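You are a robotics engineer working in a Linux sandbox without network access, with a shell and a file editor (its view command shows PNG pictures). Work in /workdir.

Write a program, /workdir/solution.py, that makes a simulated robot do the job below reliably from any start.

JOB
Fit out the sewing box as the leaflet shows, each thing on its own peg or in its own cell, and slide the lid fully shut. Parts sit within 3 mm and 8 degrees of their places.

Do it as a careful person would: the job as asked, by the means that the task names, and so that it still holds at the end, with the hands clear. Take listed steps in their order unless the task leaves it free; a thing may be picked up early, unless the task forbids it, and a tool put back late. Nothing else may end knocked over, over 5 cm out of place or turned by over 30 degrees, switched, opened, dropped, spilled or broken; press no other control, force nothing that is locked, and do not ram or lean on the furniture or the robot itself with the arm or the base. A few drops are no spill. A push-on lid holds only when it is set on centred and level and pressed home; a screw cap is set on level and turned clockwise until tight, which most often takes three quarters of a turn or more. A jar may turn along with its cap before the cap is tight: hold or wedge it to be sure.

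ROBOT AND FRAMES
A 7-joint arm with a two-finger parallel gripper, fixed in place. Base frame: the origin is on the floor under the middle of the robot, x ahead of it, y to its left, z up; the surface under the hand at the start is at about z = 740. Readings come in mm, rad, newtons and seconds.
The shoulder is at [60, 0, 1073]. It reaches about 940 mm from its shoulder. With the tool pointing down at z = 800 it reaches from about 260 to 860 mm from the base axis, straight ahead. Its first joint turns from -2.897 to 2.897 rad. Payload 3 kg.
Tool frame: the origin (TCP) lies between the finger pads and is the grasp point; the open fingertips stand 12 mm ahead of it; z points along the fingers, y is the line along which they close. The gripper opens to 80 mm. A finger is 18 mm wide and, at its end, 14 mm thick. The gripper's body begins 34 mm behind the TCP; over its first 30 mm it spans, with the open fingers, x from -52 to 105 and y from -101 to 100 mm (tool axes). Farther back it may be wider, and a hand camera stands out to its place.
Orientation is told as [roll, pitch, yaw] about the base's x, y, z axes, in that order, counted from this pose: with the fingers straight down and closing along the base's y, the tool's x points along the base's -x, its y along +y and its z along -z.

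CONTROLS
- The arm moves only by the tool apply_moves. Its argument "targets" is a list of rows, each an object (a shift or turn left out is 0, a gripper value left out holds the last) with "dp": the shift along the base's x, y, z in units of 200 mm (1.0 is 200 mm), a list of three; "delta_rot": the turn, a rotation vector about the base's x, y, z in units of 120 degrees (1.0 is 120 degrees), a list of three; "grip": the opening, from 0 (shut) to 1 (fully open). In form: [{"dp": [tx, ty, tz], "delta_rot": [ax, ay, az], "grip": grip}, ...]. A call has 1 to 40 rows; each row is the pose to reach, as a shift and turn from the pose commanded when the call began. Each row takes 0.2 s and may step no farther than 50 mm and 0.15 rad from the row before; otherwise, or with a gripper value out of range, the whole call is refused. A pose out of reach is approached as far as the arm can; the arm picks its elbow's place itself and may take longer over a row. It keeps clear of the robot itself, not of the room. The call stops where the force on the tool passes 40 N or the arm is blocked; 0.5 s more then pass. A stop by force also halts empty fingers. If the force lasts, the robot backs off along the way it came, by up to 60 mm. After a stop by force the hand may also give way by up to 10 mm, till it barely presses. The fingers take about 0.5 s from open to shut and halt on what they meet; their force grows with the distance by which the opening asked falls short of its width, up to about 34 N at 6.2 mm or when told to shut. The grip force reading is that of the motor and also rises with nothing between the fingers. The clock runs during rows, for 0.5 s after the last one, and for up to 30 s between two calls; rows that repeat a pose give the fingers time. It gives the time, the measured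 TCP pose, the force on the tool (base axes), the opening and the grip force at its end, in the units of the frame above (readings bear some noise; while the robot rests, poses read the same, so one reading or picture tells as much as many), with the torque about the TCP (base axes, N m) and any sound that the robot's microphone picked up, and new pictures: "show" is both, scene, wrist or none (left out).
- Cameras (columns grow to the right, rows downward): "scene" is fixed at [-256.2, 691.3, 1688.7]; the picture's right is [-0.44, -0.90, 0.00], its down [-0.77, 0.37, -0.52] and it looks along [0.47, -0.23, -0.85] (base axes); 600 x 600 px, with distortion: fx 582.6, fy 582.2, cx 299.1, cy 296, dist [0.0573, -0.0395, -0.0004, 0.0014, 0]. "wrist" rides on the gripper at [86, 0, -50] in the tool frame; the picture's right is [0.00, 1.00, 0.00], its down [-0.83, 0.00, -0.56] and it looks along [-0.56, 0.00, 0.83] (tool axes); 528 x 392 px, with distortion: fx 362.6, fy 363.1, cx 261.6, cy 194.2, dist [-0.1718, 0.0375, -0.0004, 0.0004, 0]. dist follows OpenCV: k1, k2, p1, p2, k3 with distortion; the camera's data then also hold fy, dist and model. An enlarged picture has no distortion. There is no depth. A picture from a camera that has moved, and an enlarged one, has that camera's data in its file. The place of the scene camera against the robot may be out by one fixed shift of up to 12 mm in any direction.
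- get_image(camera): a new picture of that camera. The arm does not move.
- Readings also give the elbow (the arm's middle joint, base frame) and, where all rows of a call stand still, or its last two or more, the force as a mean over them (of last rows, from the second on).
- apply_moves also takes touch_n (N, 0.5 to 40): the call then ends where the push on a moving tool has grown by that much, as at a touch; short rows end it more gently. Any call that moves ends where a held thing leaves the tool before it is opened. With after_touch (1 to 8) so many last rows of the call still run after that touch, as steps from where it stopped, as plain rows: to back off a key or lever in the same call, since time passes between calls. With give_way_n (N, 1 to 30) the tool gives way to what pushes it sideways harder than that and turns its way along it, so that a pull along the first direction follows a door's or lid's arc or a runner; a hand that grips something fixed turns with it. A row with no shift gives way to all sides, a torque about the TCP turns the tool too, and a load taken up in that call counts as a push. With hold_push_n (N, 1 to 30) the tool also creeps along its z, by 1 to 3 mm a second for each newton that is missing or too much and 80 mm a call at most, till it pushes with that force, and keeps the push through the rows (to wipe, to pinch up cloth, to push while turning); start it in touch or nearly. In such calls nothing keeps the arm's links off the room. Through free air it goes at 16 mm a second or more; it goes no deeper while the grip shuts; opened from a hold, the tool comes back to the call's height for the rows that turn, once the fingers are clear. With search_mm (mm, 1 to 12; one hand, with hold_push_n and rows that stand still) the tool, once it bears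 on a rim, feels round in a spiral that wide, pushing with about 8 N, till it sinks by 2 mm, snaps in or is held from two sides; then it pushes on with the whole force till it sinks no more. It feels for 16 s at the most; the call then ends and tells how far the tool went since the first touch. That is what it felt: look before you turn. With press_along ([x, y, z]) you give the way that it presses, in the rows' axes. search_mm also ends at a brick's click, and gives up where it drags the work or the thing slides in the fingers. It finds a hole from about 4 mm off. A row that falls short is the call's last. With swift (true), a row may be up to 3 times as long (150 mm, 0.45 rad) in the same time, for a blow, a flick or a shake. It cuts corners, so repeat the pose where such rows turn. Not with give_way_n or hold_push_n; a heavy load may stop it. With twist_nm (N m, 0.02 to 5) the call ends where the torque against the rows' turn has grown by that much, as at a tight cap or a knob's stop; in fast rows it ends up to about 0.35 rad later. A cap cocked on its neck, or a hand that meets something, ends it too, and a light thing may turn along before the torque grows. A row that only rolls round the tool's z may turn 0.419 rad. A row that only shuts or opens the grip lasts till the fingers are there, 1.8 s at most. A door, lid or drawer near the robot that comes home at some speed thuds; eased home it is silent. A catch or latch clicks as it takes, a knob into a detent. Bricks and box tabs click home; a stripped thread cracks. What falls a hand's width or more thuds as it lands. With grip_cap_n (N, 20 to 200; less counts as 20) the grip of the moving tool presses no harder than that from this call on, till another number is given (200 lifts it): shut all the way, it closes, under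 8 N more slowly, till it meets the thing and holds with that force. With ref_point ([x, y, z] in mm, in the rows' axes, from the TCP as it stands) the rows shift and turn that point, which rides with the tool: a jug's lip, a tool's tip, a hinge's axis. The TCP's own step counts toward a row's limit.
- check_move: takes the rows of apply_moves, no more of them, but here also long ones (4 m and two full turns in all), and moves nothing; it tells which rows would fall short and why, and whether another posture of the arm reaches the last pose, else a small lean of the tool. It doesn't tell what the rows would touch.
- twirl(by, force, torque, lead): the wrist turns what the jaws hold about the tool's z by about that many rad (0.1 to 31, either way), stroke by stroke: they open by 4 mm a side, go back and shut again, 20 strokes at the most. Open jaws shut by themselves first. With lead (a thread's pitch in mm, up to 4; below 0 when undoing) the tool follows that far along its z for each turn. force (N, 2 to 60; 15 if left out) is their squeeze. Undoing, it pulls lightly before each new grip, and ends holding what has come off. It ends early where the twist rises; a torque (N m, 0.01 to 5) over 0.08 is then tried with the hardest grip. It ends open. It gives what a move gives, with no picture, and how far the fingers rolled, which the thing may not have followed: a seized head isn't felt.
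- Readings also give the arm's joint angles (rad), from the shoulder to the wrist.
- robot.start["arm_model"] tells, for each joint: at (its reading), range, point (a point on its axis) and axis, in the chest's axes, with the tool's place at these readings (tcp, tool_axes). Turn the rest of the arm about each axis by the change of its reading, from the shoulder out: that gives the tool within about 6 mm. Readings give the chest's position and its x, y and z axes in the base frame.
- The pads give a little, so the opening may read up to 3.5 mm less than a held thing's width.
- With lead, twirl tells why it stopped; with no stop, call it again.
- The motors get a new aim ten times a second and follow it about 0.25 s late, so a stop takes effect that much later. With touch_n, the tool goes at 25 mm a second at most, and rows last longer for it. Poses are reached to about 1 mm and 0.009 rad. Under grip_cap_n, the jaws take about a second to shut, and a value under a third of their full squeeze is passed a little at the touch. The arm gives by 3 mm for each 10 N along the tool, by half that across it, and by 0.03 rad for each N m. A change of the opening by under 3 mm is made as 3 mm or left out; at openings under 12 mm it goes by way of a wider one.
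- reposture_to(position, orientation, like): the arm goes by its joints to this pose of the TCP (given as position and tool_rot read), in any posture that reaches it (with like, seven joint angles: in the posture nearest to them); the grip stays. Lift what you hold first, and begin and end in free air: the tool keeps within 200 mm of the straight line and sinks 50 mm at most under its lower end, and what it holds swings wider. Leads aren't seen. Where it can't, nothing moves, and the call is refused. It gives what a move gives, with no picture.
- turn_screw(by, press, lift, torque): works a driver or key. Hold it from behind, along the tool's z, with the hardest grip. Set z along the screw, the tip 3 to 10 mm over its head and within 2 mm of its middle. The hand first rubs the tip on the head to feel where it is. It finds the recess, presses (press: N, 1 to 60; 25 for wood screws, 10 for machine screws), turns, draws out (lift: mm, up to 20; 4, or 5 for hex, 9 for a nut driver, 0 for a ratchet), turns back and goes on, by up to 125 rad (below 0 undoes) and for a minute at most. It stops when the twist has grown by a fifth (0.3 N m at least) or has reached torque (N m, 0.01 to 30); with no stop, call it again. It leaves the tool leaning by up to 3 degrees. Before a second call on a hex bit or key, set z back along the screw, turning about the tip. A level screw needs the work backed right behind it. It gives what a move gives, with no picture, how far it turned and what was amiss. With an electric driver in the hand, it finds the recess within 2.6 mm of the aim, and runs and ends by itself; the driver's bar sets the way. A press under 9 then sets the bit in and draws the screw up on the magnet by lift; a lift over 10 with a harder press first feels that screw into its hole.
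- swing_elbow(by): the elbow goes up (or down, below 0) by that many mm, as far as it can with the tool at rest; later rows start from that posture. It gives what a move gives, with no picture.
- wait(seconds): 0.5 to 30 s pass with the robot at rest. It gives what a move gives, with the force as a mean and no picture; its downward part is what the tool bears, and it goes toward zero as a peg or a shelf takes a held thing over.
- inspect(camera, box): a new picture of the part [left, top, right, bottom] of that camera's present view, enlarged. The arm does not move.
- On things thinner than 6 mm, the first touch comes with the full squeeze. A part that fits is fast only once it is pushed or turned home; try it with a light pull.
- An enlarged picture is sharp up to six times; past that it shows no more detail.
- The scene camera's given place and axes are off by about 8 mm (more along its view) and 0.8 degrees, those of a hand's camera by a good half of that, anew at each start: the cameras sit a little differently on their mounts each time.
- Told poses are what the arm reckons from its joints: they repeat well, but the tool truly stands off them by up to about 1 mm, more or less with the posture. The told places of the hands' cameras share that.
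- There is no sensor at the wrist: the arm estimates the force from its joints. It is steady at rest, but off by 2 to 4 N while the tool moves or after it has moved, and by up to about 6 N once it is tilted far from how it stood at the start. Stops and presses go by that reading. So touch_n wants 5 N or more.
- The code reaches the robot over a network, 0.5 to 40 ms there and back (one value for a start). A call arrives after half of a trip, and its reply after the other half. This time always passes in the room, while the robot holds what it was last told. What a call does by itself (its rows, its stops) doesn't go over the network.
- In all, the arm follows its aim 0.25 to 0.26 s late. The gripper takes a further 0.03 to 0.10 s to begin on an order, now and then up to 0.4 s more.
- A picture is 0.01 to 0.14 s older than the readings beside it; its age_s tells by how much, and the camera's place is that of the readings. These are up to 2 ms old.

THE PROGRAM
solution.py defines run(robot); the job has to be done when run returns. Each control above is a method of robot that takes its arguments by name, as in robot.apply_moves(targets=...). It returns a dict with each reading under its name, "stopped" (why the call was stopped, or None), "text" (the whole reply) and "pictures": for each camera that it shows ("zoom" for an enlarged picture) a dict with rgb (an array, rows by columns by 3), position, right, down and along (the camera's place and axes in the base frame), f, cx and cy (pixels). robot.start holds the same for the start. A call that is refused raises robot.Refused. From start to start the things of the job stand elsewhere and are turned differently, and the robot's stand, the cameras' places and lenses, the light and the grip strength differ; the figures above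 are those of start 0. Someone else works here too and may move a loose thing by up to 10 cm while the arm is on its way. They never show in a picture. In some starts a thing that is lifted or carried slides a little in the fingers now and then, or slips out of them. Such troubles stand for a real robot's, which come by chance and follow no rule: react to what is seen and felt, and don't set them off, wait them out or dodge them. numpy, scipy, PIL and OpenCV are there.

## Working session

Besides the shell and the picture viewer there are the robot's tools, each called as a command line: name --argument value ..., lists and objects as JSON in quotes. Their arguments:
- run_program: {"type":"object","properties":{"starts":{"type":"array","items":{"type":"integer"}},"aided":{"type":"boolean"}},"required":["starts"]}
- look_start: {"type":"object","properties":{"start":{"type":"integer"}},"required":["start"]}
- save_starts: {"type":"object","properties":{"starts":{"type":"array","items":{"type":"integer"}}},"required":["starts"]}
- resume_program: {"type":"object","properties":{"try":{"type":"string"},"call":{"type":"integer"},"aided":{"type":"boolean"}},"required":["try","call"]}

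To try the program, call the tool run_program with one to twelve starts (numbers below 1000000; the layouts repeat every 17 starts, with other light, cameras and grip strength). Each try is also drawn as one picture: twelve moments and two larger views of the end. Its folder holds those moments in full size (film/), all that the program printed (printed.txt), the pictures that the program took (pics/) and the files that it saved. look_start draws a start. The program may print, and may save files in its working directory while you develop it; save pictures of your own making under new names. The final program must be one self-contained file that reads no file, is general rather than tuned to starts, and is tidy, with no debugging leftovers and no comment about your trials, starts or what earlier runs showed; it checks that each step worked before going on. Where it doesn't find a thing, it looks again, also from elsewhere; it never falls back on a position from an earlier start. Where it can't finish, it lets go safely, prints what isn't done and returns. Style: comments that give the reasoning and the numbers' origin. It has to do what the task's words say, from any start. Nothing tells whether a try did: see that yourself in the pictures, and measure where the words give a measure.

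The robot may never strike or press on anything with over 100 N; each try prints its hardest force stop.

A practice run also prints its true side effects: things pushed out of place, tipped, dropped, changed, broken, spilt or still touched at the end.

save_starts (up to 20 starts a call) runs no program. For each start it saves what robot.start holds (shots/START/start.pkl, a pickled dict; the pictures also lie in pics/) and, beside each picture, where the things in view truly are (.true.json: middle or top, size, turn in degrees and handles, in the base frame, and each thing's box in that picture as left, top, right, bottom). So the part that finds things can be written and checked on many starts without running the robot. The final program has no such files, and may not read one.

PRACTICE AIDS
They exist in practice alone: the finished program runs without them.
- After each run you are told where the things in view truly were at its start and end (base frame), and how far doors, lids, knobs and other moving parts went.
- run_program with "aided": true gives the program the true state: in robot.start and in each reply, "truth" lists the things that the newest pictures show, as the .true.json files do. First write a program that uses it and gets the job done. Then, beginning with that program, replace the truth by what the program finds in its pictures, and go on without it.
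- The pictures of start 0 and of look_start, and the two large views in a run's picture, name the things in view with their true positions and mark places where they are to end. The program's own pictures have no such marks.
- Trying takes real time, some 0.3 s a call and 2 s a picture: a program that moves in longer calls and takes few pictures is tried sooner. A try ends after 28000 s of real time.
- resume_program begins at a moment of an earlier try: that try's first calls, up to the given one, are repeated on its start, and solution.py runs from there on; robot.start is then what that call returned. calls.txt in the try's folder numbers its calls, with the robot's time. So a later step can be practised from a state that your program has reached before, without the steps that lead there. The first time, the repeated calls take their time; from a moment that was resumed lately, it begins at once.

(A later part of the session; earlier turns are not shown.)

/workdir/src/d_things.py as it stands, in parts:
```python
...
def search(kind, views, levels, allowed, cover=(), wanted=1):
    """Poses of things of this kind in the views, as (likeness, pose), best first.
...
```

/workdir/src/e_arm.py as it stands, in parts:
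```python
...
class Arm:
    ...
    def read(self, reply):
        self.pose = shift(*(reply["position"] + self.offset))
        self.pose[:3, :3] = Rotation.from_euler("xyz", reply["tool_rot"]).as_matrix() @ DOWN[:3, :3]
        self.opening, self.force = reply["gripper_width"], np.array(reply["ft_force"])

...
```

run_program --starts '[1,3,6,8,12,16]' --aided true

```text
start 1: the program ran to its end; ended at 806 s after 424 calls; force stops 0; side effects: none; picture: runs/016_start1/film.png
truly, at the start (base frame, mm): walnut sewing box middle [390.0, 460.0, 778.0], turned -45.0 degrees; long divider middle [152.0, 644.0, 772.0], turned 45.0 degrees; short divider middle [186.0, 610.0, 772.0], turned 45.0 degrees; short divider middle [221.0, 575.0, 772.0], turned 45.0 degrees; pink silk reel middle [667.0, 254.0, 766.0], turned -7.0 degrees; orange silk reel middle [661.0, 353.0, 752.0], turned 123.0 degrees; green silk reel middle [796.0, 370.0, 757.0], turned -94.0 degrees; purple silk reel middle [503.0, 504.0, 757.0], turned -151.0 degrees; brass thimble middle [518.0, 311.0, 759.0], turned 33.0 degrees; bobbin block middle [146.0, 499.0, 763.0], turned 142.0 degrees; cream bobbin middle [327.0, 182.0, 755.0], turned -158.0 degrees; cream bobbin middle [235.0, 214.0, 746.0], turned -59.0 degrees; cream bobbin middle [454.0, 198.0, 755.0], turned 127.0 degrees; cream bobbin middle [447.0, 18.0, 755.0], turned -136.0 degrees; red pincushion middle [22.0, 598.0, 767.0], turned -75.0 degrees; round tape measure middle [471.0, 132.0, 758.0], turned 53.0 degrees
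truly, at the end (base frame, mm): walnut sewing box middle [387.0, 459.0, 778.0], turned -46.0 degrees; long divider middle [396.0, 468.0, 771.0], turned -46.0 degrees; short divider middle [393.0, 413.0, 771.0], turned -136.0 degrees; short divider middle [342.0, 467.0, 771.0], turned 44.0 degrees; pink silk reel middle [359.0, 549.0, 771.0], turned -53.0 degrees; orange silk reel middle [389.0, 519.0, 771.0], turned -174.0 degrees; green silk reel middle [418.0, 489.0, 771.0], turned -140.0 degrees; purple silk reel middle [447.0, 459.0, 771.0], turned -153.0 degrees; brass thimble middle [476.0, 429.0, 780.0], turned -58.0 degrees; bobbin block middle [367.0, 440.0, 768.0], turned -45.0 degrees; cream bobbin middle [392.0, 443.0, 778.0], turned -80.0 degrees; cream bobbin middle [343.0, 438.0, 778.0], turned -173.0 degrees; cream bobbin middle [370.0, 464.0, 778.0], turned -108.0 degrees; cream bobbin middle [365.0, 416.0, 778.0], turned 176.0 degrees; red pincushion middle [314.0, 493.0, 772.0], turned 5.0 degrees; round tape measure middle [420.0, 386.0, 763.0], turned -27.0 degrees
Done: all parts are in place and the lid is shut.

start 3: the program ran to its end; ended at 1121 s after 617 calls; force stops 0; side effects: none; picture: runs/016_start3/film.png
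truly, at the start (base frame, mm): walnut sewing box middle [460.0, 531.0, 778.0], turned -45.0 degrees; long divider middle [223.0, 715.0, 772.0], turned 45.0 degrees; short divider middle [257.0, 681.0, 772.0], turned 45.0 degrees; short divider middle [292.0, 646.0, 772.0], turned 45.0 degrees; pink silk reel middle [588.0, 574.0, 757.0], turned 151.0 degrees; orange silk reel middle [720.0, 455.0, 757.0], turned -47.0 degrees; green silk reel middle [787.0, 360.0, 757.0], turned -32.0 degrees; purple silk reel middle [551.0, 620.0, 752.0], turned -37.0 degrees; brass thimble middle [703.0, 373.0, 759.0], turned -127.0 degrees; bobbin block middle [171.0, 512.0, 763.0], turned 73.0 degrees; cream bobbin middle [483.0, 250.0, 755.0], turned 127.0 degrees; cream bobbin middle [550.0, 356.0, 755.0], turned -53.0 degrees; cream bobbin middle [503.0, 302.0, 755.0], turned 71.0 degrees; cream bobbin middle [439.0, 227.0, 755.0], turned -16.0 degrees; red pincushion middle [116.0, 752.0, 758.0], turned -29.0 degrees; round tape measure middle [573.0, 160.0, 758.0], turned 164.0 degrees
truly, at the end (base frame, mm): walnut sewing box middle [420.0, 574.0, 778.0], turned -46.0 degrees; long divider middle [429.0, 582.0, 771.0], turned -46.0 degrees; short divider middle [375.0, 582.0, 771.0], turned 44.0 degrees; short divider middle [426.0, 528.0, 771.0], turned 44.0 degrees; pink silk reel middle [392.0, 664.0, 771.0], turned -166.0 degrees; orange silk reel middle [421.0, 633.0, 771.0], turned -18.0 degrees; green silk reel middle [451.0, 603.0, 771.0], turned 11.0 degrees; purple silk reel middle [480.0, 573.0, 771.0], turned -152.0 degrees; brass thimble middle [509.0, 543.0, 780.0], turned 170.0 degrees; bobbin block middle [400.0, 554.0, 768.0], turned -45.0 degrees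; cream bobbin middle [403.0, 578.0, 778.0], turned -113.0 degrees; cream bobbin middle [398.0, 530.0, 778.0], turned -142.0 degrees; cream bobbin middle [425.0, 556.0, 778.0], turned 166.0 degrees; cream bobbin middle [376.0, 552.0, 778.0], turned -75.0 degrees; red pincushion middle [347.0, 610.0, 772.0], turned 25.0 degrees; round tape measure middle [456.0, 499.0, 763.0], turned -45.0 degrees
Not done: the lid is not shut

start 6: the program ran to its end; ended at 856 s after 431 calls; force stops 0; side effects: none; picture: runs/016_start6/film.png
truly, at the start (base frame, mm): walnut sewing box middle [460.0, 531.0, 778.0], turned -45.0 degrees; long divider middle [175.0, 781.0, 752.0], turned 6.0 degrees; short divider middle [257.0, 681.0, 772.0], turned 45.0 degrees; short divider middle [292.0, 646.0, 772.0], turned 45.0 degrees; pink silk reel middle [734.0, 451.0, 757.0], turned -24.0 degrees; orange silk reel middle [545.0, 621.0, 757.0], turned -156.0 degrees; green silk reel middle [596.0, 582.0, 757.0], turned 91.0 degrees; purple silk reel middle [813.0, 456.0, 757.0], turned -83.0 degrees; brass thimble middle [773.0, 315.0, 748.0], turned -100.0 degrees; bobbin block middle [146.0, 462.0, 763.0], turned -134.0 degrees; cream bobbin middle [530.0, 132.0, 755.0], turned -101.0 degrees; cream bobbin middle [479.0, 214.0, 755.0], turned -133.0 degrees; cream bobbin middle [380.0, 243.0, 755.0], turned -43.0 degrees; cream bobbin middle [455.0, 129.0, 749.0], turned -40.0 degrees; red pincushion middle [17.0, 721.0, 758.0], turned 11.0 degrees; round tape measure middle [586.0, 152.0, 758.0], turned 131.0 degrees
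truly, at the end (base frame, mm): walnut sewing box middle [459.0, 534.0, 778.0], turned -45.0 degrees; long divider middle [468.0, 543.0, 771.0], turned -45.0 degrees; short divider middle [414.0, 541.0, 771.0], turned 45.0 degrees; short divider middle [467.0, 489.0, 771.0], turned 45.0 degrees; pink silk reel middle [429.0, 623.0, 771.0], turned 20.0 degrees; orange silk reel middle [459.0, 594.0, 771.0], turned -141.0 degrees; green silk reel middle [490.0, 564.0, 771.0], turned 106.0 degrees; purple silk reel middle [520.0, 535.0, 771.0], turned -38.0 degrees; brass thimble middle [773.0, 315.0, 748.0], turned -101.0 degrees; bobbin block middle [441.0, 515.0, 768.0], turned 136.0 degrees; cream bobbin middle [466.0, 517.0, 778.0], turned -25.0 degrees; cream bobbin middle [443.0, 539.0, 778.0], turned -13.0 degrees; cream bobbin middle [416.0, 512.0, 778.0], turned -100.0 degrees; cream bobbin middle [439.0, 490.0, 778.0], turned -113.0 degrees; red pincushion middle [387.0, 567.0, 772.0], turned 47.0 degrees; round tape measure middle [493.0, 462.0, 763.0], turned -48.0 degrees
Not done: the thimble is not in its place; the lid is not shut

start 8: the program ran to its end; ended at 1182 s after 596 calls; force stops 0; side effects: none; picture: runs/016_start8/film.png
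truly, at the start (base frame, mm): walnut sewing box middle [390.0, 602.0, 778.0], turned -45.0 degrees; long divider middle [243.0, 829.0, 766.0], turned -50.0 degrees; short divider middle [186.0, 752.0, 772.0], turned 45.0 degrees; short divider middle [221.0, 716.0, 772.0], turned 45.0 degrees; pink silk reel middle [606.0, 453.0, 766.0], turned 179.0 degrees; orange silk reel middle [556.0, 414.0, 766.0], turned -93.0 degrees; green silk reel middle [720.0, 388.0, 752.0], turned -135.0 degrees; purple silk reel middle [628.0, 547.0, 752.0], turned -42.0 degrees; brass thimble middle [719.0, 507.0, 750.0], turned -84.0 degrees; bobbin block middle [148.0, 605.0, 763.0], turned -108.0 degrees; cream bobbin middle [273.0, 323.0, 751.0], turned 131.0 degrees; cream bobbin middle [455.0, 453.0, 755.0], turned 93.0 degrees; cream bobbin middle [382.0, 365.0, 755.0], turned 58.0 degrees; cream bobbin middle [324.0, 259.0, 749.0], turned -36.0 degrees; red pincushion middle [17.0, 758.0, 764.0], turned 74.0 degrees; round tape measure middle [430.0, 337.0, 758.0], turned -34.0 degrees
truly, at the end (base frame, mm): walnut sewing box middle [389.0, 601.0, 778.0], turned -46.0 degrees; long divider middle [398.0, 610.0, 771.0], turned -46.0 degrees; short divider middle [395.0, 555.0, 771.0], turned -135.0 degrees; short divider middle [344.0, 609.0, 771.0], turned 45.0 degrees; pink silk reel middle [361.0, 691.0, 771.0], turned -77.0 degrees; orange silk reel middle [390.0, 661.0, 771.0], turned -34.0 degrees; green silk reel middle [420.0, 631.0, 771.0], turned -92.0 degrees; purple silk reel middle [449.0, 601.0, 771.0], turned -154.0 degrees; brass thimble middle [478.0, 571.0, 780.0], turned -100.0 degrees; bobbin block middle [369.0, 582.0, 768.0], turned 134.0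 degrees; cream bobbin middle [273.0, 323.0, 751.0], turned 130.0 degrees; cream bobbin middle [455.0, 453.0, 755.0], turned 93.0 degrees; cream bobbin middle [382.0, 365.0, 755.0], turned 58.0 degrees; cream bobbin middle [324.0, 259.0, 749.0], turned -36.0 degrees; red pincushion middle [316.0, 636.0, 772.0], turned 146.0 degrees; round tape measure middle [422.0, 528.0, 763.0], turned -42.0 degrees
Not done: the thimble is not in its place; the bobbin block is not in its place; the bobbin is not in its place; the bobbin is not in its place; the bobbin is not in its place; the bobbin is not in its place; the lid is not shut

start 12: the program ran to its end; ended at 824 s after 422 calls; force stops 0; side effects: none; picture: runs/016_start12/film.png
truly, at the start (base frame, mm): walnut sewing box middle [496.0, 496.0, 778.0], turned -45.0 degrees; long divider middle [228.0, 758.0, 764.0], turned 177.0 degrees; short divider middle [292.0, 646.0, 772.0], turned 45.0 degrees; short divider middle [327.0, 610.0, 772.0], turned 45.0 degrees; pink silk reel middle [636.0, 333.0, 766.0], turned 134.0 degrees; orange silk reel middle [671.0, 436.0, 766.0], turned -86.0 degrees; green silk reel middle [587.0, 380.0, 766.0], turned -46.0 degrees; purple silk reel middle [787.0, 429.0, 757.0], turned -81.0 degrees; brass thimble middle [834.0, 271.0, 750.0], turned 111.0 degrees; bobbin block middle [257.0, 541.0, 763.0], turned -47.0 degrees; cream bobbin middle [593.0, 124.0, 755.0], turned 151.0 degrees; cream bobbin middle [513.0, 303.0, 755.0], turned -3.0 degrees; cream bobbin middle [486.0, 172.0, 755.0], turned 88.0 degrees; cream bobbin middle [476.0, 252.0, 755.0], turned -19.0 degrees; red pincushion middle [131.0, 651.0, 765.0], turned 167.0 degrees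; round tape measure middle [525.0, 99.0, 758.0], turned -126.0 degrees
truly, at the end (base frame, mm): walnut sewing box middle [494.0, 496.0, 778.0], turned -45.0 degrees; long divider middle [504.0, 505.0, 771.0], turned -45.0 degrees; short divider middle [502.0, 451.0, 771.0], turned -135.0 degrees; short divider middle [449.0, 503.0, 771.0], turned 45.0 degrees; pink silk reel middle [465.0, 586.0, 771.0], turned -151.0 degrees; orange silk reel middle [495.0, 557.0, 771.0], turned -12.0 degrees; green silk reel middle [525.0, 526.0, 771.0], turned -151.0 degrees; purple silk reel middle [554.0, 497.0, 771.0], turned -81.0 degrees; brass thimble middle [584.0, 468.0, 780.0], turned -145.0 degrees; bobbin block middle [475.0, 478.0, 768.0], turned 135.0 degrees; cream bobbin middle [499.0, 480.0, 778.0], turned -154.0 degrees; cream bobbin middle [472.0, 453.0, 778.0], turned -71.0 degrees; cream bobbin middle [477.0, 502.0, 778.0], turned 90.0 degrees; cream bobbin middle [450.0, 475.0, 778.0], turned -51.0 degrees; red pincushion middle [423.0, 529.0, 772.0], turned 175.0 degrees; round tape measure middle [528.0, 424.0, 763.0], turned -43.0 degrees
Done: all parts are in place and the lid is shut.

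start 16: the program ran to its end; ended at 1093 s after 564 calls; force stops 0; side effects: none; picture: runs/016_start16/film.png
truly, at the start (base frame, mm): walnut sewing box middle [528.0, 588.0, 778.0], turned -59.0 degrees; long divider middle [258.0, 750.0, 772.0], turned 45.0 degrees; short divider middle [292.0, 716.0, 772.0], turned 45.0 degrees; short divider middle [327.0, 681.0, 772.0], turned 45.0 degrees; pink silk reel middle [718.0, 521.0, 757.0], turned 114.0 degrees; orange silk reel middle [762.0, 476.0, 752.0], turned -45.0 degrees; green silk reel middle [642.0, 468.0, 766.0], turned -168.0 degrees; purple silk reel middle [788.0, 451.0, 752.0], turned 138.0 degrees; brass thimble middle [798.0, 365.0, 759.0], turned -85.0 degrees; bobbin block middle [245.0, 568.0, 763.0], turned 153.0 degrees; cream bobbin middle [466.0, 271.0, 755.0], turned -33.0 degrees; cream bobbin middle [561.0, 233.0, 755.0], turned 166.0 degrees; cream bobbin middle [415.0, 242.0, 749.0], turned 129.0 degrees; cream bobbin middle [503.0, 288.0, 755.0], turned -38.0 degrees; red pincushion middle [87.0, 801.0, 758.0], turned 142.0 degrees; round tape measure middle [588.0, 144.0, 757.0], turned -166.0 degrees
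truly, at the end (base frame, mm): walnut sewing box middle [528.0, 589.0, 778.0], turned -59.0 degrees; long divider middle [538.0, 596.0, 771.0], turned -59.0 degrees; short divider middle [523.0, 544.0, 771.0], turned 31.0 degrees; short divider middle [485.0, 607.0, 771.0], turned 31.0 degrees; pink silk reel middle [521.0, 683.0, 771.0], turned 160.0 degrees; orange silk reel middle [762.0, 476.0, 752.0], turned -45.0 degrees; green silk reel middle [565.0, 612.0, 771.0], turned 118.0 degrees; purple silk reel middle [788.0, 451.0, 752.0], turned 138.0 degrees; brass thimble middle [608.0, 540.0, 780.0], turned -96.0 degrees; bobbin block middle [506.0, 575.0, 768.0], turned 118.0 degrees; cream bobbin middle [516.0, 598.0, 778.0], turned 69.0 degrees; cream bobbin middle [483.0, 580.0, 778.0], turned -150.0 degrees; cream bobbin middle [497.0, 553.0, 778.0], turned 178.0 degrees; cream bobbin middle [531.0, 570.0, 778.0], turned -56.0 degrees; red pincushion middle [465.0, 639.0, 772.0], turned -147.0 degrees; round tape measure middle [544.0, 512.0, 763.0], turned -58.0 degrees
Not done: the orange reel is not in its place; the purple reel is not in its place; the lid is not shut
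```

```bash
cd /workdir && cat > dev/sm.py <<'E'
import sys,re,glob
def short(l):
    l=re.sub(r'stopped in row (\d+): the force on the tool changed.*?lies on the r',r'touch r\1',l); l=re.sub(r'\s+',' ',l); l=l.replace('[ ','[').replace(' ]',']').replace('est-true','e').replace('off home','').replace('final=','')
    return l[:200]
def vec(l,key): return [float(x) for x in re.search(re.escape(key)+r' *\[([^\]]*)\]',l).group(1).split()]
for d in sys.argv[1:]:
  for f in sorted(glob.glob(f'/workdir/runs/{d}/trace.txt')):
    L=open(f).read().split('\n'); print('==',f.split('/')[-2]); i=0; ok=[]
    while i<len(L):
        b=L[i:i+8]; b=[x for x in b]; n=6
        if len(b)>1 and '  tab ' in b[1]: b.pop(1); n+=1
        k=[j for j,x in enumerate(b[:6]) if 'track' in x and 'True' in x]
        for j in k[::-1]: b.pop(j); n+=1
        if len(b)>=6 and 'locate' in b[0] and 'final=True' in b[1] and 'grasp True' in b[2] and ' hold ' in b[3] and 'let go' in b[4] and 'HOME' in b[5]:
            mv=max(map(abs,vec(b[3],'moved'))); sc=lambda l:max(map(float,re.findall(r'(?:fit|find)(0\.\d\d)',l)[-2:])); err=float(re.search(r'err (\S+)',b[5]).group(1))
            et=max(map(abs,vec(b[3],'est-true'))) if 'est-true' in b[3] else 0
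            if mv<1.6 and et<2 and err<2.5:
                ok.append(f"{b[0].split('locate ')[1][:3]} {sc(b[0])*100:.0f}/{sc(b[5])*100:.0f} {err}"); i+=n; continue
        if ok: print('   ok:',', '.join(ok)); ok=[]
        l=L[i]; i+=1
        if l and not any(w in l for w in ('grasp True','stock box')) and not ('watch' in l and max(map(abs,vec(l,'watch')))<2): print(short(l))
E
python3 dev/sm.py 016_start1 016_start3
```

```text
== 016_start1
[66s p16] locate divider holder find0.61 find0.64 find0.63 find0.73,0.65,0.61 fit0.59 find0.59 [-250.3 -38.1 8.8] tilt 0 yaw 135 
   ok: lon 57/49 0.8
[121s p24] locate short divider fit0.43 find0.43 [-200.2 -37.9 21.3] tilt 0 yaw 45 | e [1. 0.4 -2.8] tilt 0 yaw 45.0
[121s p24] plan True cost 0.5 grip 0.0 w 5 rooms [6. 10.] (tilt 0 spin -74 r 598) (tilt 0 spin -59 r 547)
[132s p26] hold 0.36 moved [0.3 -0.4 0.3] turned [-0.3 0.4 0.2] w 4.4 | e [1.2 -0.3 -2.9] tilt 1 yaw 45.0
[140s p26] let go  [0.5 0. -1.4] force [0. -1.6 0.]
[148s p28] locate short divider fit0.41 find0.41,0.22,0.22 HOME err 1.7 mm 0.1 deg [1.6 0.2 -0.3] | e [1.7 0. -0.7] tilt 0 yaw 45.0
   ok: sho 49/42 0.9
[205s p36] locate pink reel fit0.52 find0.52 [341.6 52. 17.5] tilt 0 yaw -0 | e [0.3 -0.8 -0.8] tilt 0 yaw -7.0
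[205s p36] plan True cost 12.3 grip 4.9 w 25.9 rooms [10. 2.6] (tilt 15 spin 68 r 659) (tilt 15 spin -16 r 624)
[221s p38] hold 0.64 moved [0.4 -0.3 0.2] turned [-0. 0.4 0.] w 23.8 | e [1.4 -1.1 -0.6] tilt 0 yaw -52.0
[221s p38] track box True 0.68 [389. 459.4 748.2] -45.4
[226s p38] let go  [0.7 0.2 23.5] force [-1. -1.7 -1.2]
[236s p40] track box True 0.62 [389.9 459.5 748.] -45.3
[236s p40] locate pink reel fit0.58 find0.59 HOME err 0.5 mm 0.1 deg [-0.2 -0. -0.4] | e [1.3 -0.4 -0.5] tilt 0 yaw -52.0
[243s p42] locate orange reel fit0.55 find0.55 [267.3 117.7 4.] tilt 90 yaw 123 | e [0.6 -0.7 -0.3] tilt 90 yaw 123.0
[243s p42] plan False cost 9.4 grip 1.5 w 25.9 rooms [4.9 7.4] (tilt 22 spin -43 r 694) (tilt 53 spin -68 r 542)
[258s p44] hold 0.70 moved [0.6 -0.5 0.4] turned [-0.1 -0.2 -0.3] w 25.1 | e [0.3 -0.8 0.3] tilt 165 yaw 127.0
[262s p44] let go  [328.3 -99.7 -2.5] force [-0.8 0.6 0.4]
   ok: ora 66/54 0.5
[309s p52] locate green reel fit0.63 [351.2 225.5 8.4] tilt 0 yaw 0 | e [0.8 -1.3 -1.3] tilt 0 yaw -94.0
[309s p52] plan True cost 16.4 grip 4.9 w 25.9 rooms [5.1 8.3] (tilt 11 spin 33 r 822) (tilt 7 spin -39 r 607)
[326s p54] hold 0.20 moved [-0.4 0.4 -0.1] turned [-0.3 -0.3 0.] w 25.1 | e [1.8 -1. -1.4] tilt 9 yaw -138.0
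[331s p54] STOP touch r14 [419.6, 487.2, 824.1] [-0.5, -1.0, 1.1] 25.1 []
[332s p55] hold 0.24 moved [-0.5 0.4 0.1] turned [-0.6 -0.3 0.1] w 25.1 | e [1.4 -0.4 -0.5] tilt 8 yaw -139.0
[338s p55] let go  [1.3 0.2 12.6] force [2.6 -2.7 1.6]
[346s p57] locate green reel fit0.62 HOME err 0.7 mm 0.1 deg [-0.4 0.5 -0.4] | e [1.4 -0.5 -0.7] tilt 0 yaw -139.0
   ok: pur 63/60 0.7, thi 57/38 0.7, bob 58/38 0.7, bob 70/58 0.7, bob 66/55 1.6
[539s p89] locate bobbin fit0.52 find0.51 [65.8 -281.3 -2.9] tilt 0 yaw 0 | e [1.2 0.8 -0.2] tilt 0 yaw -59.0
[539s p89] plan False cost 23.4 grip 4.9 w 20.2 rooms [0.9 7.4] (tilt 11 spin -35 r 279) (tilt 7 spin -72 r 542)
[558s p91] hold 0.26 moved [0.8 -0.3 -3.9] turned [-0.1 -5.7 -0.] w 18.9 | e [5.6 -0.7 -4.8] tilt 5 yaw -143.0
[562s p91] let go  [271.9 0.2 -23.1] force [-3.2 0.9 -0.2]
   ok: bob 71/55 1.3, bob 59/53 1.2, tap 75/69 0.9
[696s p114] locate pincushion fit0.45 find0.46 [-356.3 -163.6 16.8] tilt 0 yaw 0 | e [0.5 1. -2.3] tilt 0 yaw -75.0
[696s p114] plan True cost 20.5 grip 2.8 w 49.6 rooms [6.5 1.6] (tilt 7 spin -49 r 598) (tilt 7 spin 67 r 557)
[713s p116] hold 0.60 moved [-0.4 0.4 1.7] turned [-0.2 -0.9 0.] w 48.4 | e [1.8 0.7 0.6] tilt 1 yaw 5.0
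[718s p116] let go  [-0.1 -0. 30.5] force [-0.3 -0.9 -0.3]
[725s p118] locate pincushion fit0.46 find0.46 HOME err 1.5 mm 0.1 deg [-0.1 -1. -1.1] | e [0.7 0.1 -1.3] tilt 0 yaw 6.0
[735s p121] recheck fit0.41 fit0.39 fit0.31 fit0.51 fit0.55 fit0.61 fit0.63 fit0.54 fit0.31 fit0.49 fit0.45 fit0.58 fit0.54 fit0.61 fit0.51 ['0.2', '1.7', '0.8', '0.2', '0.7', '0.7', '0.8', '1.3', '0.
[747s p123] locate lid fit0.64 [3.1 -181.4 11.6] tilt 0 yaw -45 
[747s p123] lid depth 0.0 [-230.4 -181.4 -50.1] [0.1 -0.1 0.1]
[755s p125] hold 0.58 moved [0.5 -0.2 -0.7] turned [0.6 0.1 -0.1] w 22.9 
[760s p126] hold 0.34 moved [0.3 0.2 -0.5] turned [0.5 -0.1 0.2] w 22.9 
[763s p127] watch [-5.2 -3.2 9.1] force [0.3 -0.1 -0.9]
[767s p128] lid depth 15.2 [-15.2 2.2 -0.2] [-0.2 0.2 0.5]
[771s p129] lid depth 44.9 [-44.9 0.2 0.5] [0.2 0. 0.5]
[771s p129] lid depth 44.9 [-44.9 0.2 0.5] [0.2 0. 0.5]
[776s p129] let go  force [1.2 0.4 -0.3]
[784s p131] track box True 0.60 [387.8 458.4 748.3] -46.1
[784s p131] locate lid fit0.68 [102.7 -0.3 60.4] tilt 0 yaw -47 
[784s p131] lid depth 130.8 [-130.8 -0.2 -1.3] [0.1 -0.1 -0.4]
[805s p133] locate lid fit0.62 [2.3 0. 60.8] tilt 0 yaw -46 
[805s p133] lid depth 231.2 [-231.2 0.1 -0.9] [0.1 -0.1 0.1]
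[806s p133] end cpu 109s mem 241 MB
== 016_start3
[68s p16] locate divider holder find0.60 find0.50 find0.63 find0.72,0.71,0.71 fit0.59 find0.59 [-249.8 -38.5 8.7] tilt 0 yaw 135 
   ok: lon 60/49 0.8, sho 47/44 1.5, sho 47/42 1.9, pin 62/49 0.4, ora 67/56 0.5, gre 61/60 0.4
[307s p54] locate purple reel fit0.57 find0.57 [1.9 127.5 3.9] tilt 90 yaw 143 | e [1. 1.1 0.3] tilt 90 yaw -37.0
[307s p54] plan False cost 8.9 grip 4.5 w 25.9 rooms [3.8 10.] (tilt 5 spin -44 r 792) (tilt 5 spin -71 r 603)
[322s p56] hold 0.48 moved [0.1 0. 0.4] turned [-0. 0.3 -0.1] w 25.1 | e [1.3 0.5 -0.3] tilt 90 yaw -90.0
[326s p56] let go  [243.9 -130.4 -9.9] force [0.6 -0.6 2.3]
[333s p58] locate purple reel fit0.52 find0.52 [285.3 -87.7 13.6] tilt 90 yaw 91 | e [0.3 0.6 0.5] tilt 90 yaw -90.0
[333s p58] plan False cost 6.4 grip 0.0 w 25.9 rooms [7. 9.2] (tilt 45 spin 109 r 593) (tilt 30 spin -72 r 599)
[350s p59] STOP stopped in row 16: the held thing left the tool; the commanded pose is now the measured one [591.1, 268.2, 816.4] [-3.1, -1.0, 1.0] 0.0 []
[362s p63] locate purple reel fit0.02 find0.49 fit0.51 [279.3 -72.1 13.2] tilt 90 yaw 20 | e [1.1 0.8 0.1] tilt 90 yaw -160.0
[362s p63] plan False cost 8.6 grip 1.5 w 25.9 rooms [5. 10.] (tilt 30 spin 38 r 616) (tilt 45 spin 3 r 607)
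[375s p65] hold 0.64 moved [-0.1 0. 0.6] turned [0. 0.3 0.1] w 25.3 | e [0.3 1.2 -0.3] tilt 15 yaw 165.0
[379s p65] let go  [243. -130.6 -2.3] force [0.2 -3.5 4.8]
   ok: pur 59/62 0.5, thi 56/40 1.1, bob 57/34 1.0, bob 67/59 1.0, bob 68/56 0.9, bob 69/60 1.3, bob 67/53 1.4, tap 71/62 0.5, pin 51/52 1.4
[732s p124] recheck fit0.41 fit0.42 fit0.32 fit0.52 fit0.57 fit0.61 fit0.64 fit0.56 fit0.28 fit0.51 fit0.50 fit0.56 fit0.57 fit0.57 fit0.49 ['0.4', '1.4', '1.8', '0.3', '0.6', '0.4', '0.2', '1.2', '1.
[743s p126] locate lid fit0.71 [2.4 -183. 12.] tilt 0 yaw -45 
[743s p126] lid depth 0.0 [-231.1 -183. -49.7] [-0. -0. -0.1]
[751s p128] hold 0.58 moved [0.1 -0.1 -0.9] turned [0.8 0.1 0.] w 23.1 
[756s p129] hold 0.37 moved [0.1 0.1 -0.2] turned [0.1 -0.3 0.1] w 23.1 
[760s p130] watch [-19.2 68.7 -1.7] force [-1.6 -1.6 -0.3]
[764s p131] watch [-14.4 -0.2 -0.] force [0.7 -2.3 -2.1]
[764s p131] lid depth 1.7 [-1.7 -0.9 0.6] [0. 0.1 -0.2]
[764s p131] lid depth 1.7 [-1.7 -0.9 0.6] [0. 0.1 -0.2]
[768s p132] hold 0.41 moved [0.2 0. -4.1] turned [4.1 -0.5 0.2] w 23.2 
[771s p133] watch [-8.9 6.6 -10.2] force [-1.5 -0.4 0.9]
[776s p134] watch [5. -0. -0.] force [1.1 -3.9 1.8]
[776s p134] lid depth 20.8 [-20.8 -0.1 0.1] [-0. -0.1 -0.]
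[780s p135] watch [7.8 0. -0.] force [-0.8 -3.9 0.]
[780s p135] lid depth 52.3 [-52.3 0.5 0.] [-0. -0.1 -0.]
[780s p135] lid depth 52.3 [-52.3 0.5 0.] [-0. -0.1 -0.]
[784s p135] let go  force [2.2 -5.5 9.3]
[793s p137] track box False 0.40 [459.8 532.8 748.4] -44.8
[793s p137] locate lid fit0.35 find [103.5 2.4 66.] tilt 0 yaw -44 
[793s p137] lid depth 0.0 [-130. 2.4 4.3] [-0. -0.1 0.7]
[798s p138] grasp False opening 37.5
[803s p140] track box False 0.35 [459.8 532.8 748.4] -44.8
[803s p140] locate lid fit0.35 find [103.7 2.3 66.5] tilt 0 yaw -44 
[803s p140] lid depth 0.0 [-129.8 2.3 4.8] [-0. -0.1 0.7]
[813s p142] hold 0.49 moved [-0. -0.1 0.3] turned [1.2 -0.1 -0.3] w 22.9 
[817s p143] hold 0.35 moved [-0.1 0. -0.2] turned [0.3 -0.4 -0.1] w 22.9 
[820s p144] watch [-9.2 6.9 -10.5] force [0.7 -2.3 0.9]
[824s p145] watch [-10.7 -1.1 -0.] force [3. -4.6 -0.7]
[824s p145] lid depth 0.0 [-4.9 10.6 -0.7] [0. -0.2 2.4]
[824s p145] lid depth 0.0 [-4.9 10.6 -0.7] [0. -0.2 2.4]
[828s p146] hold 0.38 moved [-1.5 -1.4 -0.3] turned [0.6 1.9 -2.2] w 22.9 
[832s p147] watch [-10.2 6.9 -9.7] force [-1.8 -2.4 0.9]
[836s p148] lid depth 16.8 [-16.8 -0.4 1.3] [-0.1 0.1 -0.2]
[840s p149] lid depth 45.1 [-45.1 -0.9 1.4] [-0.2 0. 0.2]
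[840s p149] lid depth 45.1 [-45.1 -0.9 1.4] [-0.2 0. 0.2]
[844s p149] let go  force [1.7 -2.2 0.7]
[852s p151] track box True 0.55 [452.2 539.4 748.1] -47.4
[852s p151] locate lid fit0.38 find [102.7 -2. 64.5] tilt 0 yaw -46 
[852s p151] lid depth 130.8 [-130.8 -2. 2.8] [-0. -0.1 1.6]
[874s p153] track box False 0.17 [452.2 539.4 748.1] -47.4
[874s p153] locate lid fit0.50 find0.67 [1.7 0.9 66.6] tilt 4 yaw -47 
[874s p153] lid depth 0.0 [-231.8 0. 5.] [-2.8 3.1 0.1]
[884s p155] hold 0.54 moved [0.2 0. -1.3] turned [0.9 -0.4 0.] w 23.1 
[889s p156] hold 0.13 moved [0. 0. 0.] turned [0. 0. 0.] w 23.1 
[892s p157] watch [-14.1 10.6 -9.2] force [0.7 -1.8 1.8]
[896s p158] watch [-10.5 0.1 0.1] force [2.6 -5.3 -0.7]
[896s p158] lid depth 4.2 [-4.2 -0.6 1.1] [-0.1 -0.2 -0.1]
[896s p158] lid depth 4.2 [-4.2 -0.6 1.1] [-0.1 -0.2 -0.1]
[900s p159] hold 0.44 moved [0.4 0.4 -0.8] turned [0.7 11.4 0.5] w 22.9 
[904s p160] watch [-14.2 10.6 -9.2] force [-1.6 -1.7 0.9]
[907s p161] watch [-10.5 0.1 0.1] force [0.9 -5.4 -2.1]
[907s p161] lid depth 3.9 [-3.9 -1.5 -0.6] [0.1 -0. -0.3]
[907s p161] lid depth 3.9 [-3.9 -1.5 -0.6] [0.1 -0. -0.3]
[911s p162] hold 0.47 moved [0.2 0.3 -0.5] turned [0.4 0. 0.1] w 22.9 
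[914s p163] watch [-14.1 10.7 -9.2] force [-1.8 -0.9 0.9]
[918s p164] watch [-10.8 -0.1 0.1] force [1.6 -4.3 2.]
[918s p164] lid depth 3.9 [-3.9 -1.1 -3.3] [0.2 0. -0.4]
[918s p164] lid depth 3.9 [-3.9 -1.1 -3.3] [0.2 0. -0.4]
[922s p165] hold 0.54 moved [0.2 0.3 -0.3] turned [0.3 -0. 0.1] w 22.9 
[925s p166] watch [-14.1 10.7 -9.2] force [-0.4 -1.3 2.2]
[930s p167] watch [-11.8 0.3 0.1] force [2.1 -6.7 0.]
[930s p167] lid depth 0.0 [-3.8 -1.5 -4.] [0.2 -0. -0.4]
[930s p167] lid depth 0.0 [-3.8 -1.5 -4.] [0.2 -0. -0.4]
[935s p168] hold 0.60 moved [0.3 0.1 -0.3] turned [0.3 0. 0.1] w 22.9 
[940s p168] STOP touch r20 [524.5, 242.1, 769.7] [-0.9, -1.5, 2.6] 22.9 []
[940s p168] let go  force [-0.9 -1.5 2.6]
[948s p170] locate lid fit0.69 [266.6 -130.1 11.9] tilt 0 yaw -74 
[948s p170] lid depth 0.0 [33.2 -130.1 -49.8] [-0. -0.1 -28.5]
[957s p172] hold 0.57 moved [0.1 -0. -1.1] turned [0.9 0. 0.] w 23.1 
[961s p173] hold 0.51 moved [0.1 0. 0.2] turned [-0.4 -0.2 -0.1] w 23.1 
[962s p173] STOP stopped in row 1: the held thing left the tool; the commanded pose is now the measured one [624.5, 361.5, 843.1] [0.0, -2.7, 1.3] 0.0 []
[965s p174] watch [-20.7 18.7 -9.9] force [-3.3 -3.8 2.2]
[970s p175] watch [11.3 -0. -0.] force [-0.5 -2.5 1.4]
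[970s p175] lid depth 27.7 [-27.7 -0.1 0.4] [-0.1 -0.1 0.2]
[973s p176] lid depth 45.7 [-45.7 0.2 -0.1] [-0.2 -0.1 0.2]
[973s p176] lid depth 45.7 [-45.7 0.2 -0.1] [-0.2 -0.1 0.2]
[983s p178] track box True 0.47 [432.8 561.8 748.1] -46.0
[1005s p184] track box False 0.26 [432.8 561.8 748.1] -46.0
[1014s p186] locate lid find0.33 fit0.16 find0.35,0.30,0.18 fit0.36 find0.40,0.37,0.26 fit0.32 [-46.4 -40.5 61.3] tilt 0 yaw 44 
[1014s p186] lid depth 0.0 [-279.9 -40.5 -0.4] [0. -0.1 89.9]
[1016s p187] grasp False opening 37.8
[1022s p189] track box False 0.28 [432.8 561.8 748.1] -46.0
[1022s p189] locate lid fit0.24 find0.36,0.17 [-62.1 -45.2 69.3] tilt 2 yaw 44 
[1022s p189] lid depth 0.0 [-295.6 -44.8 7.6] [-0.2 -2.2 90.]
[1030s p190] grasp False opening 37.9
[1036s p192] track box False 0.25 [432.8 561.8 748.1] -46.0
[1070s p198] track box False 0.33 [432.8 561.8 748.1] -46.0
[1109s p210] locate lid find0.20 fit0.16 find0.39,0.20 fit0.09 find0.64 fit0.67 [229.6 -0.4 12.4] tilt 0 yaw -46 
[1109s p210] lid depth 0.0 [-3.9 -0.4 -49.3] [-0. -0.1 -0.2]
[1116s p212] hold 0.57 moved [0.3 0.2 -0.8] turned [0.7 -0.3 -0.2] w 23.1 
[1120s p212] STOP stopped in row 3: the held thing left the tool; the commanded pose is now the measured one [638.9, 346.2, 842.7] [-0.3, -3.2, 0.9] 0.0 []
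[1121s p212] end cpu 165s mem 248 MB
```

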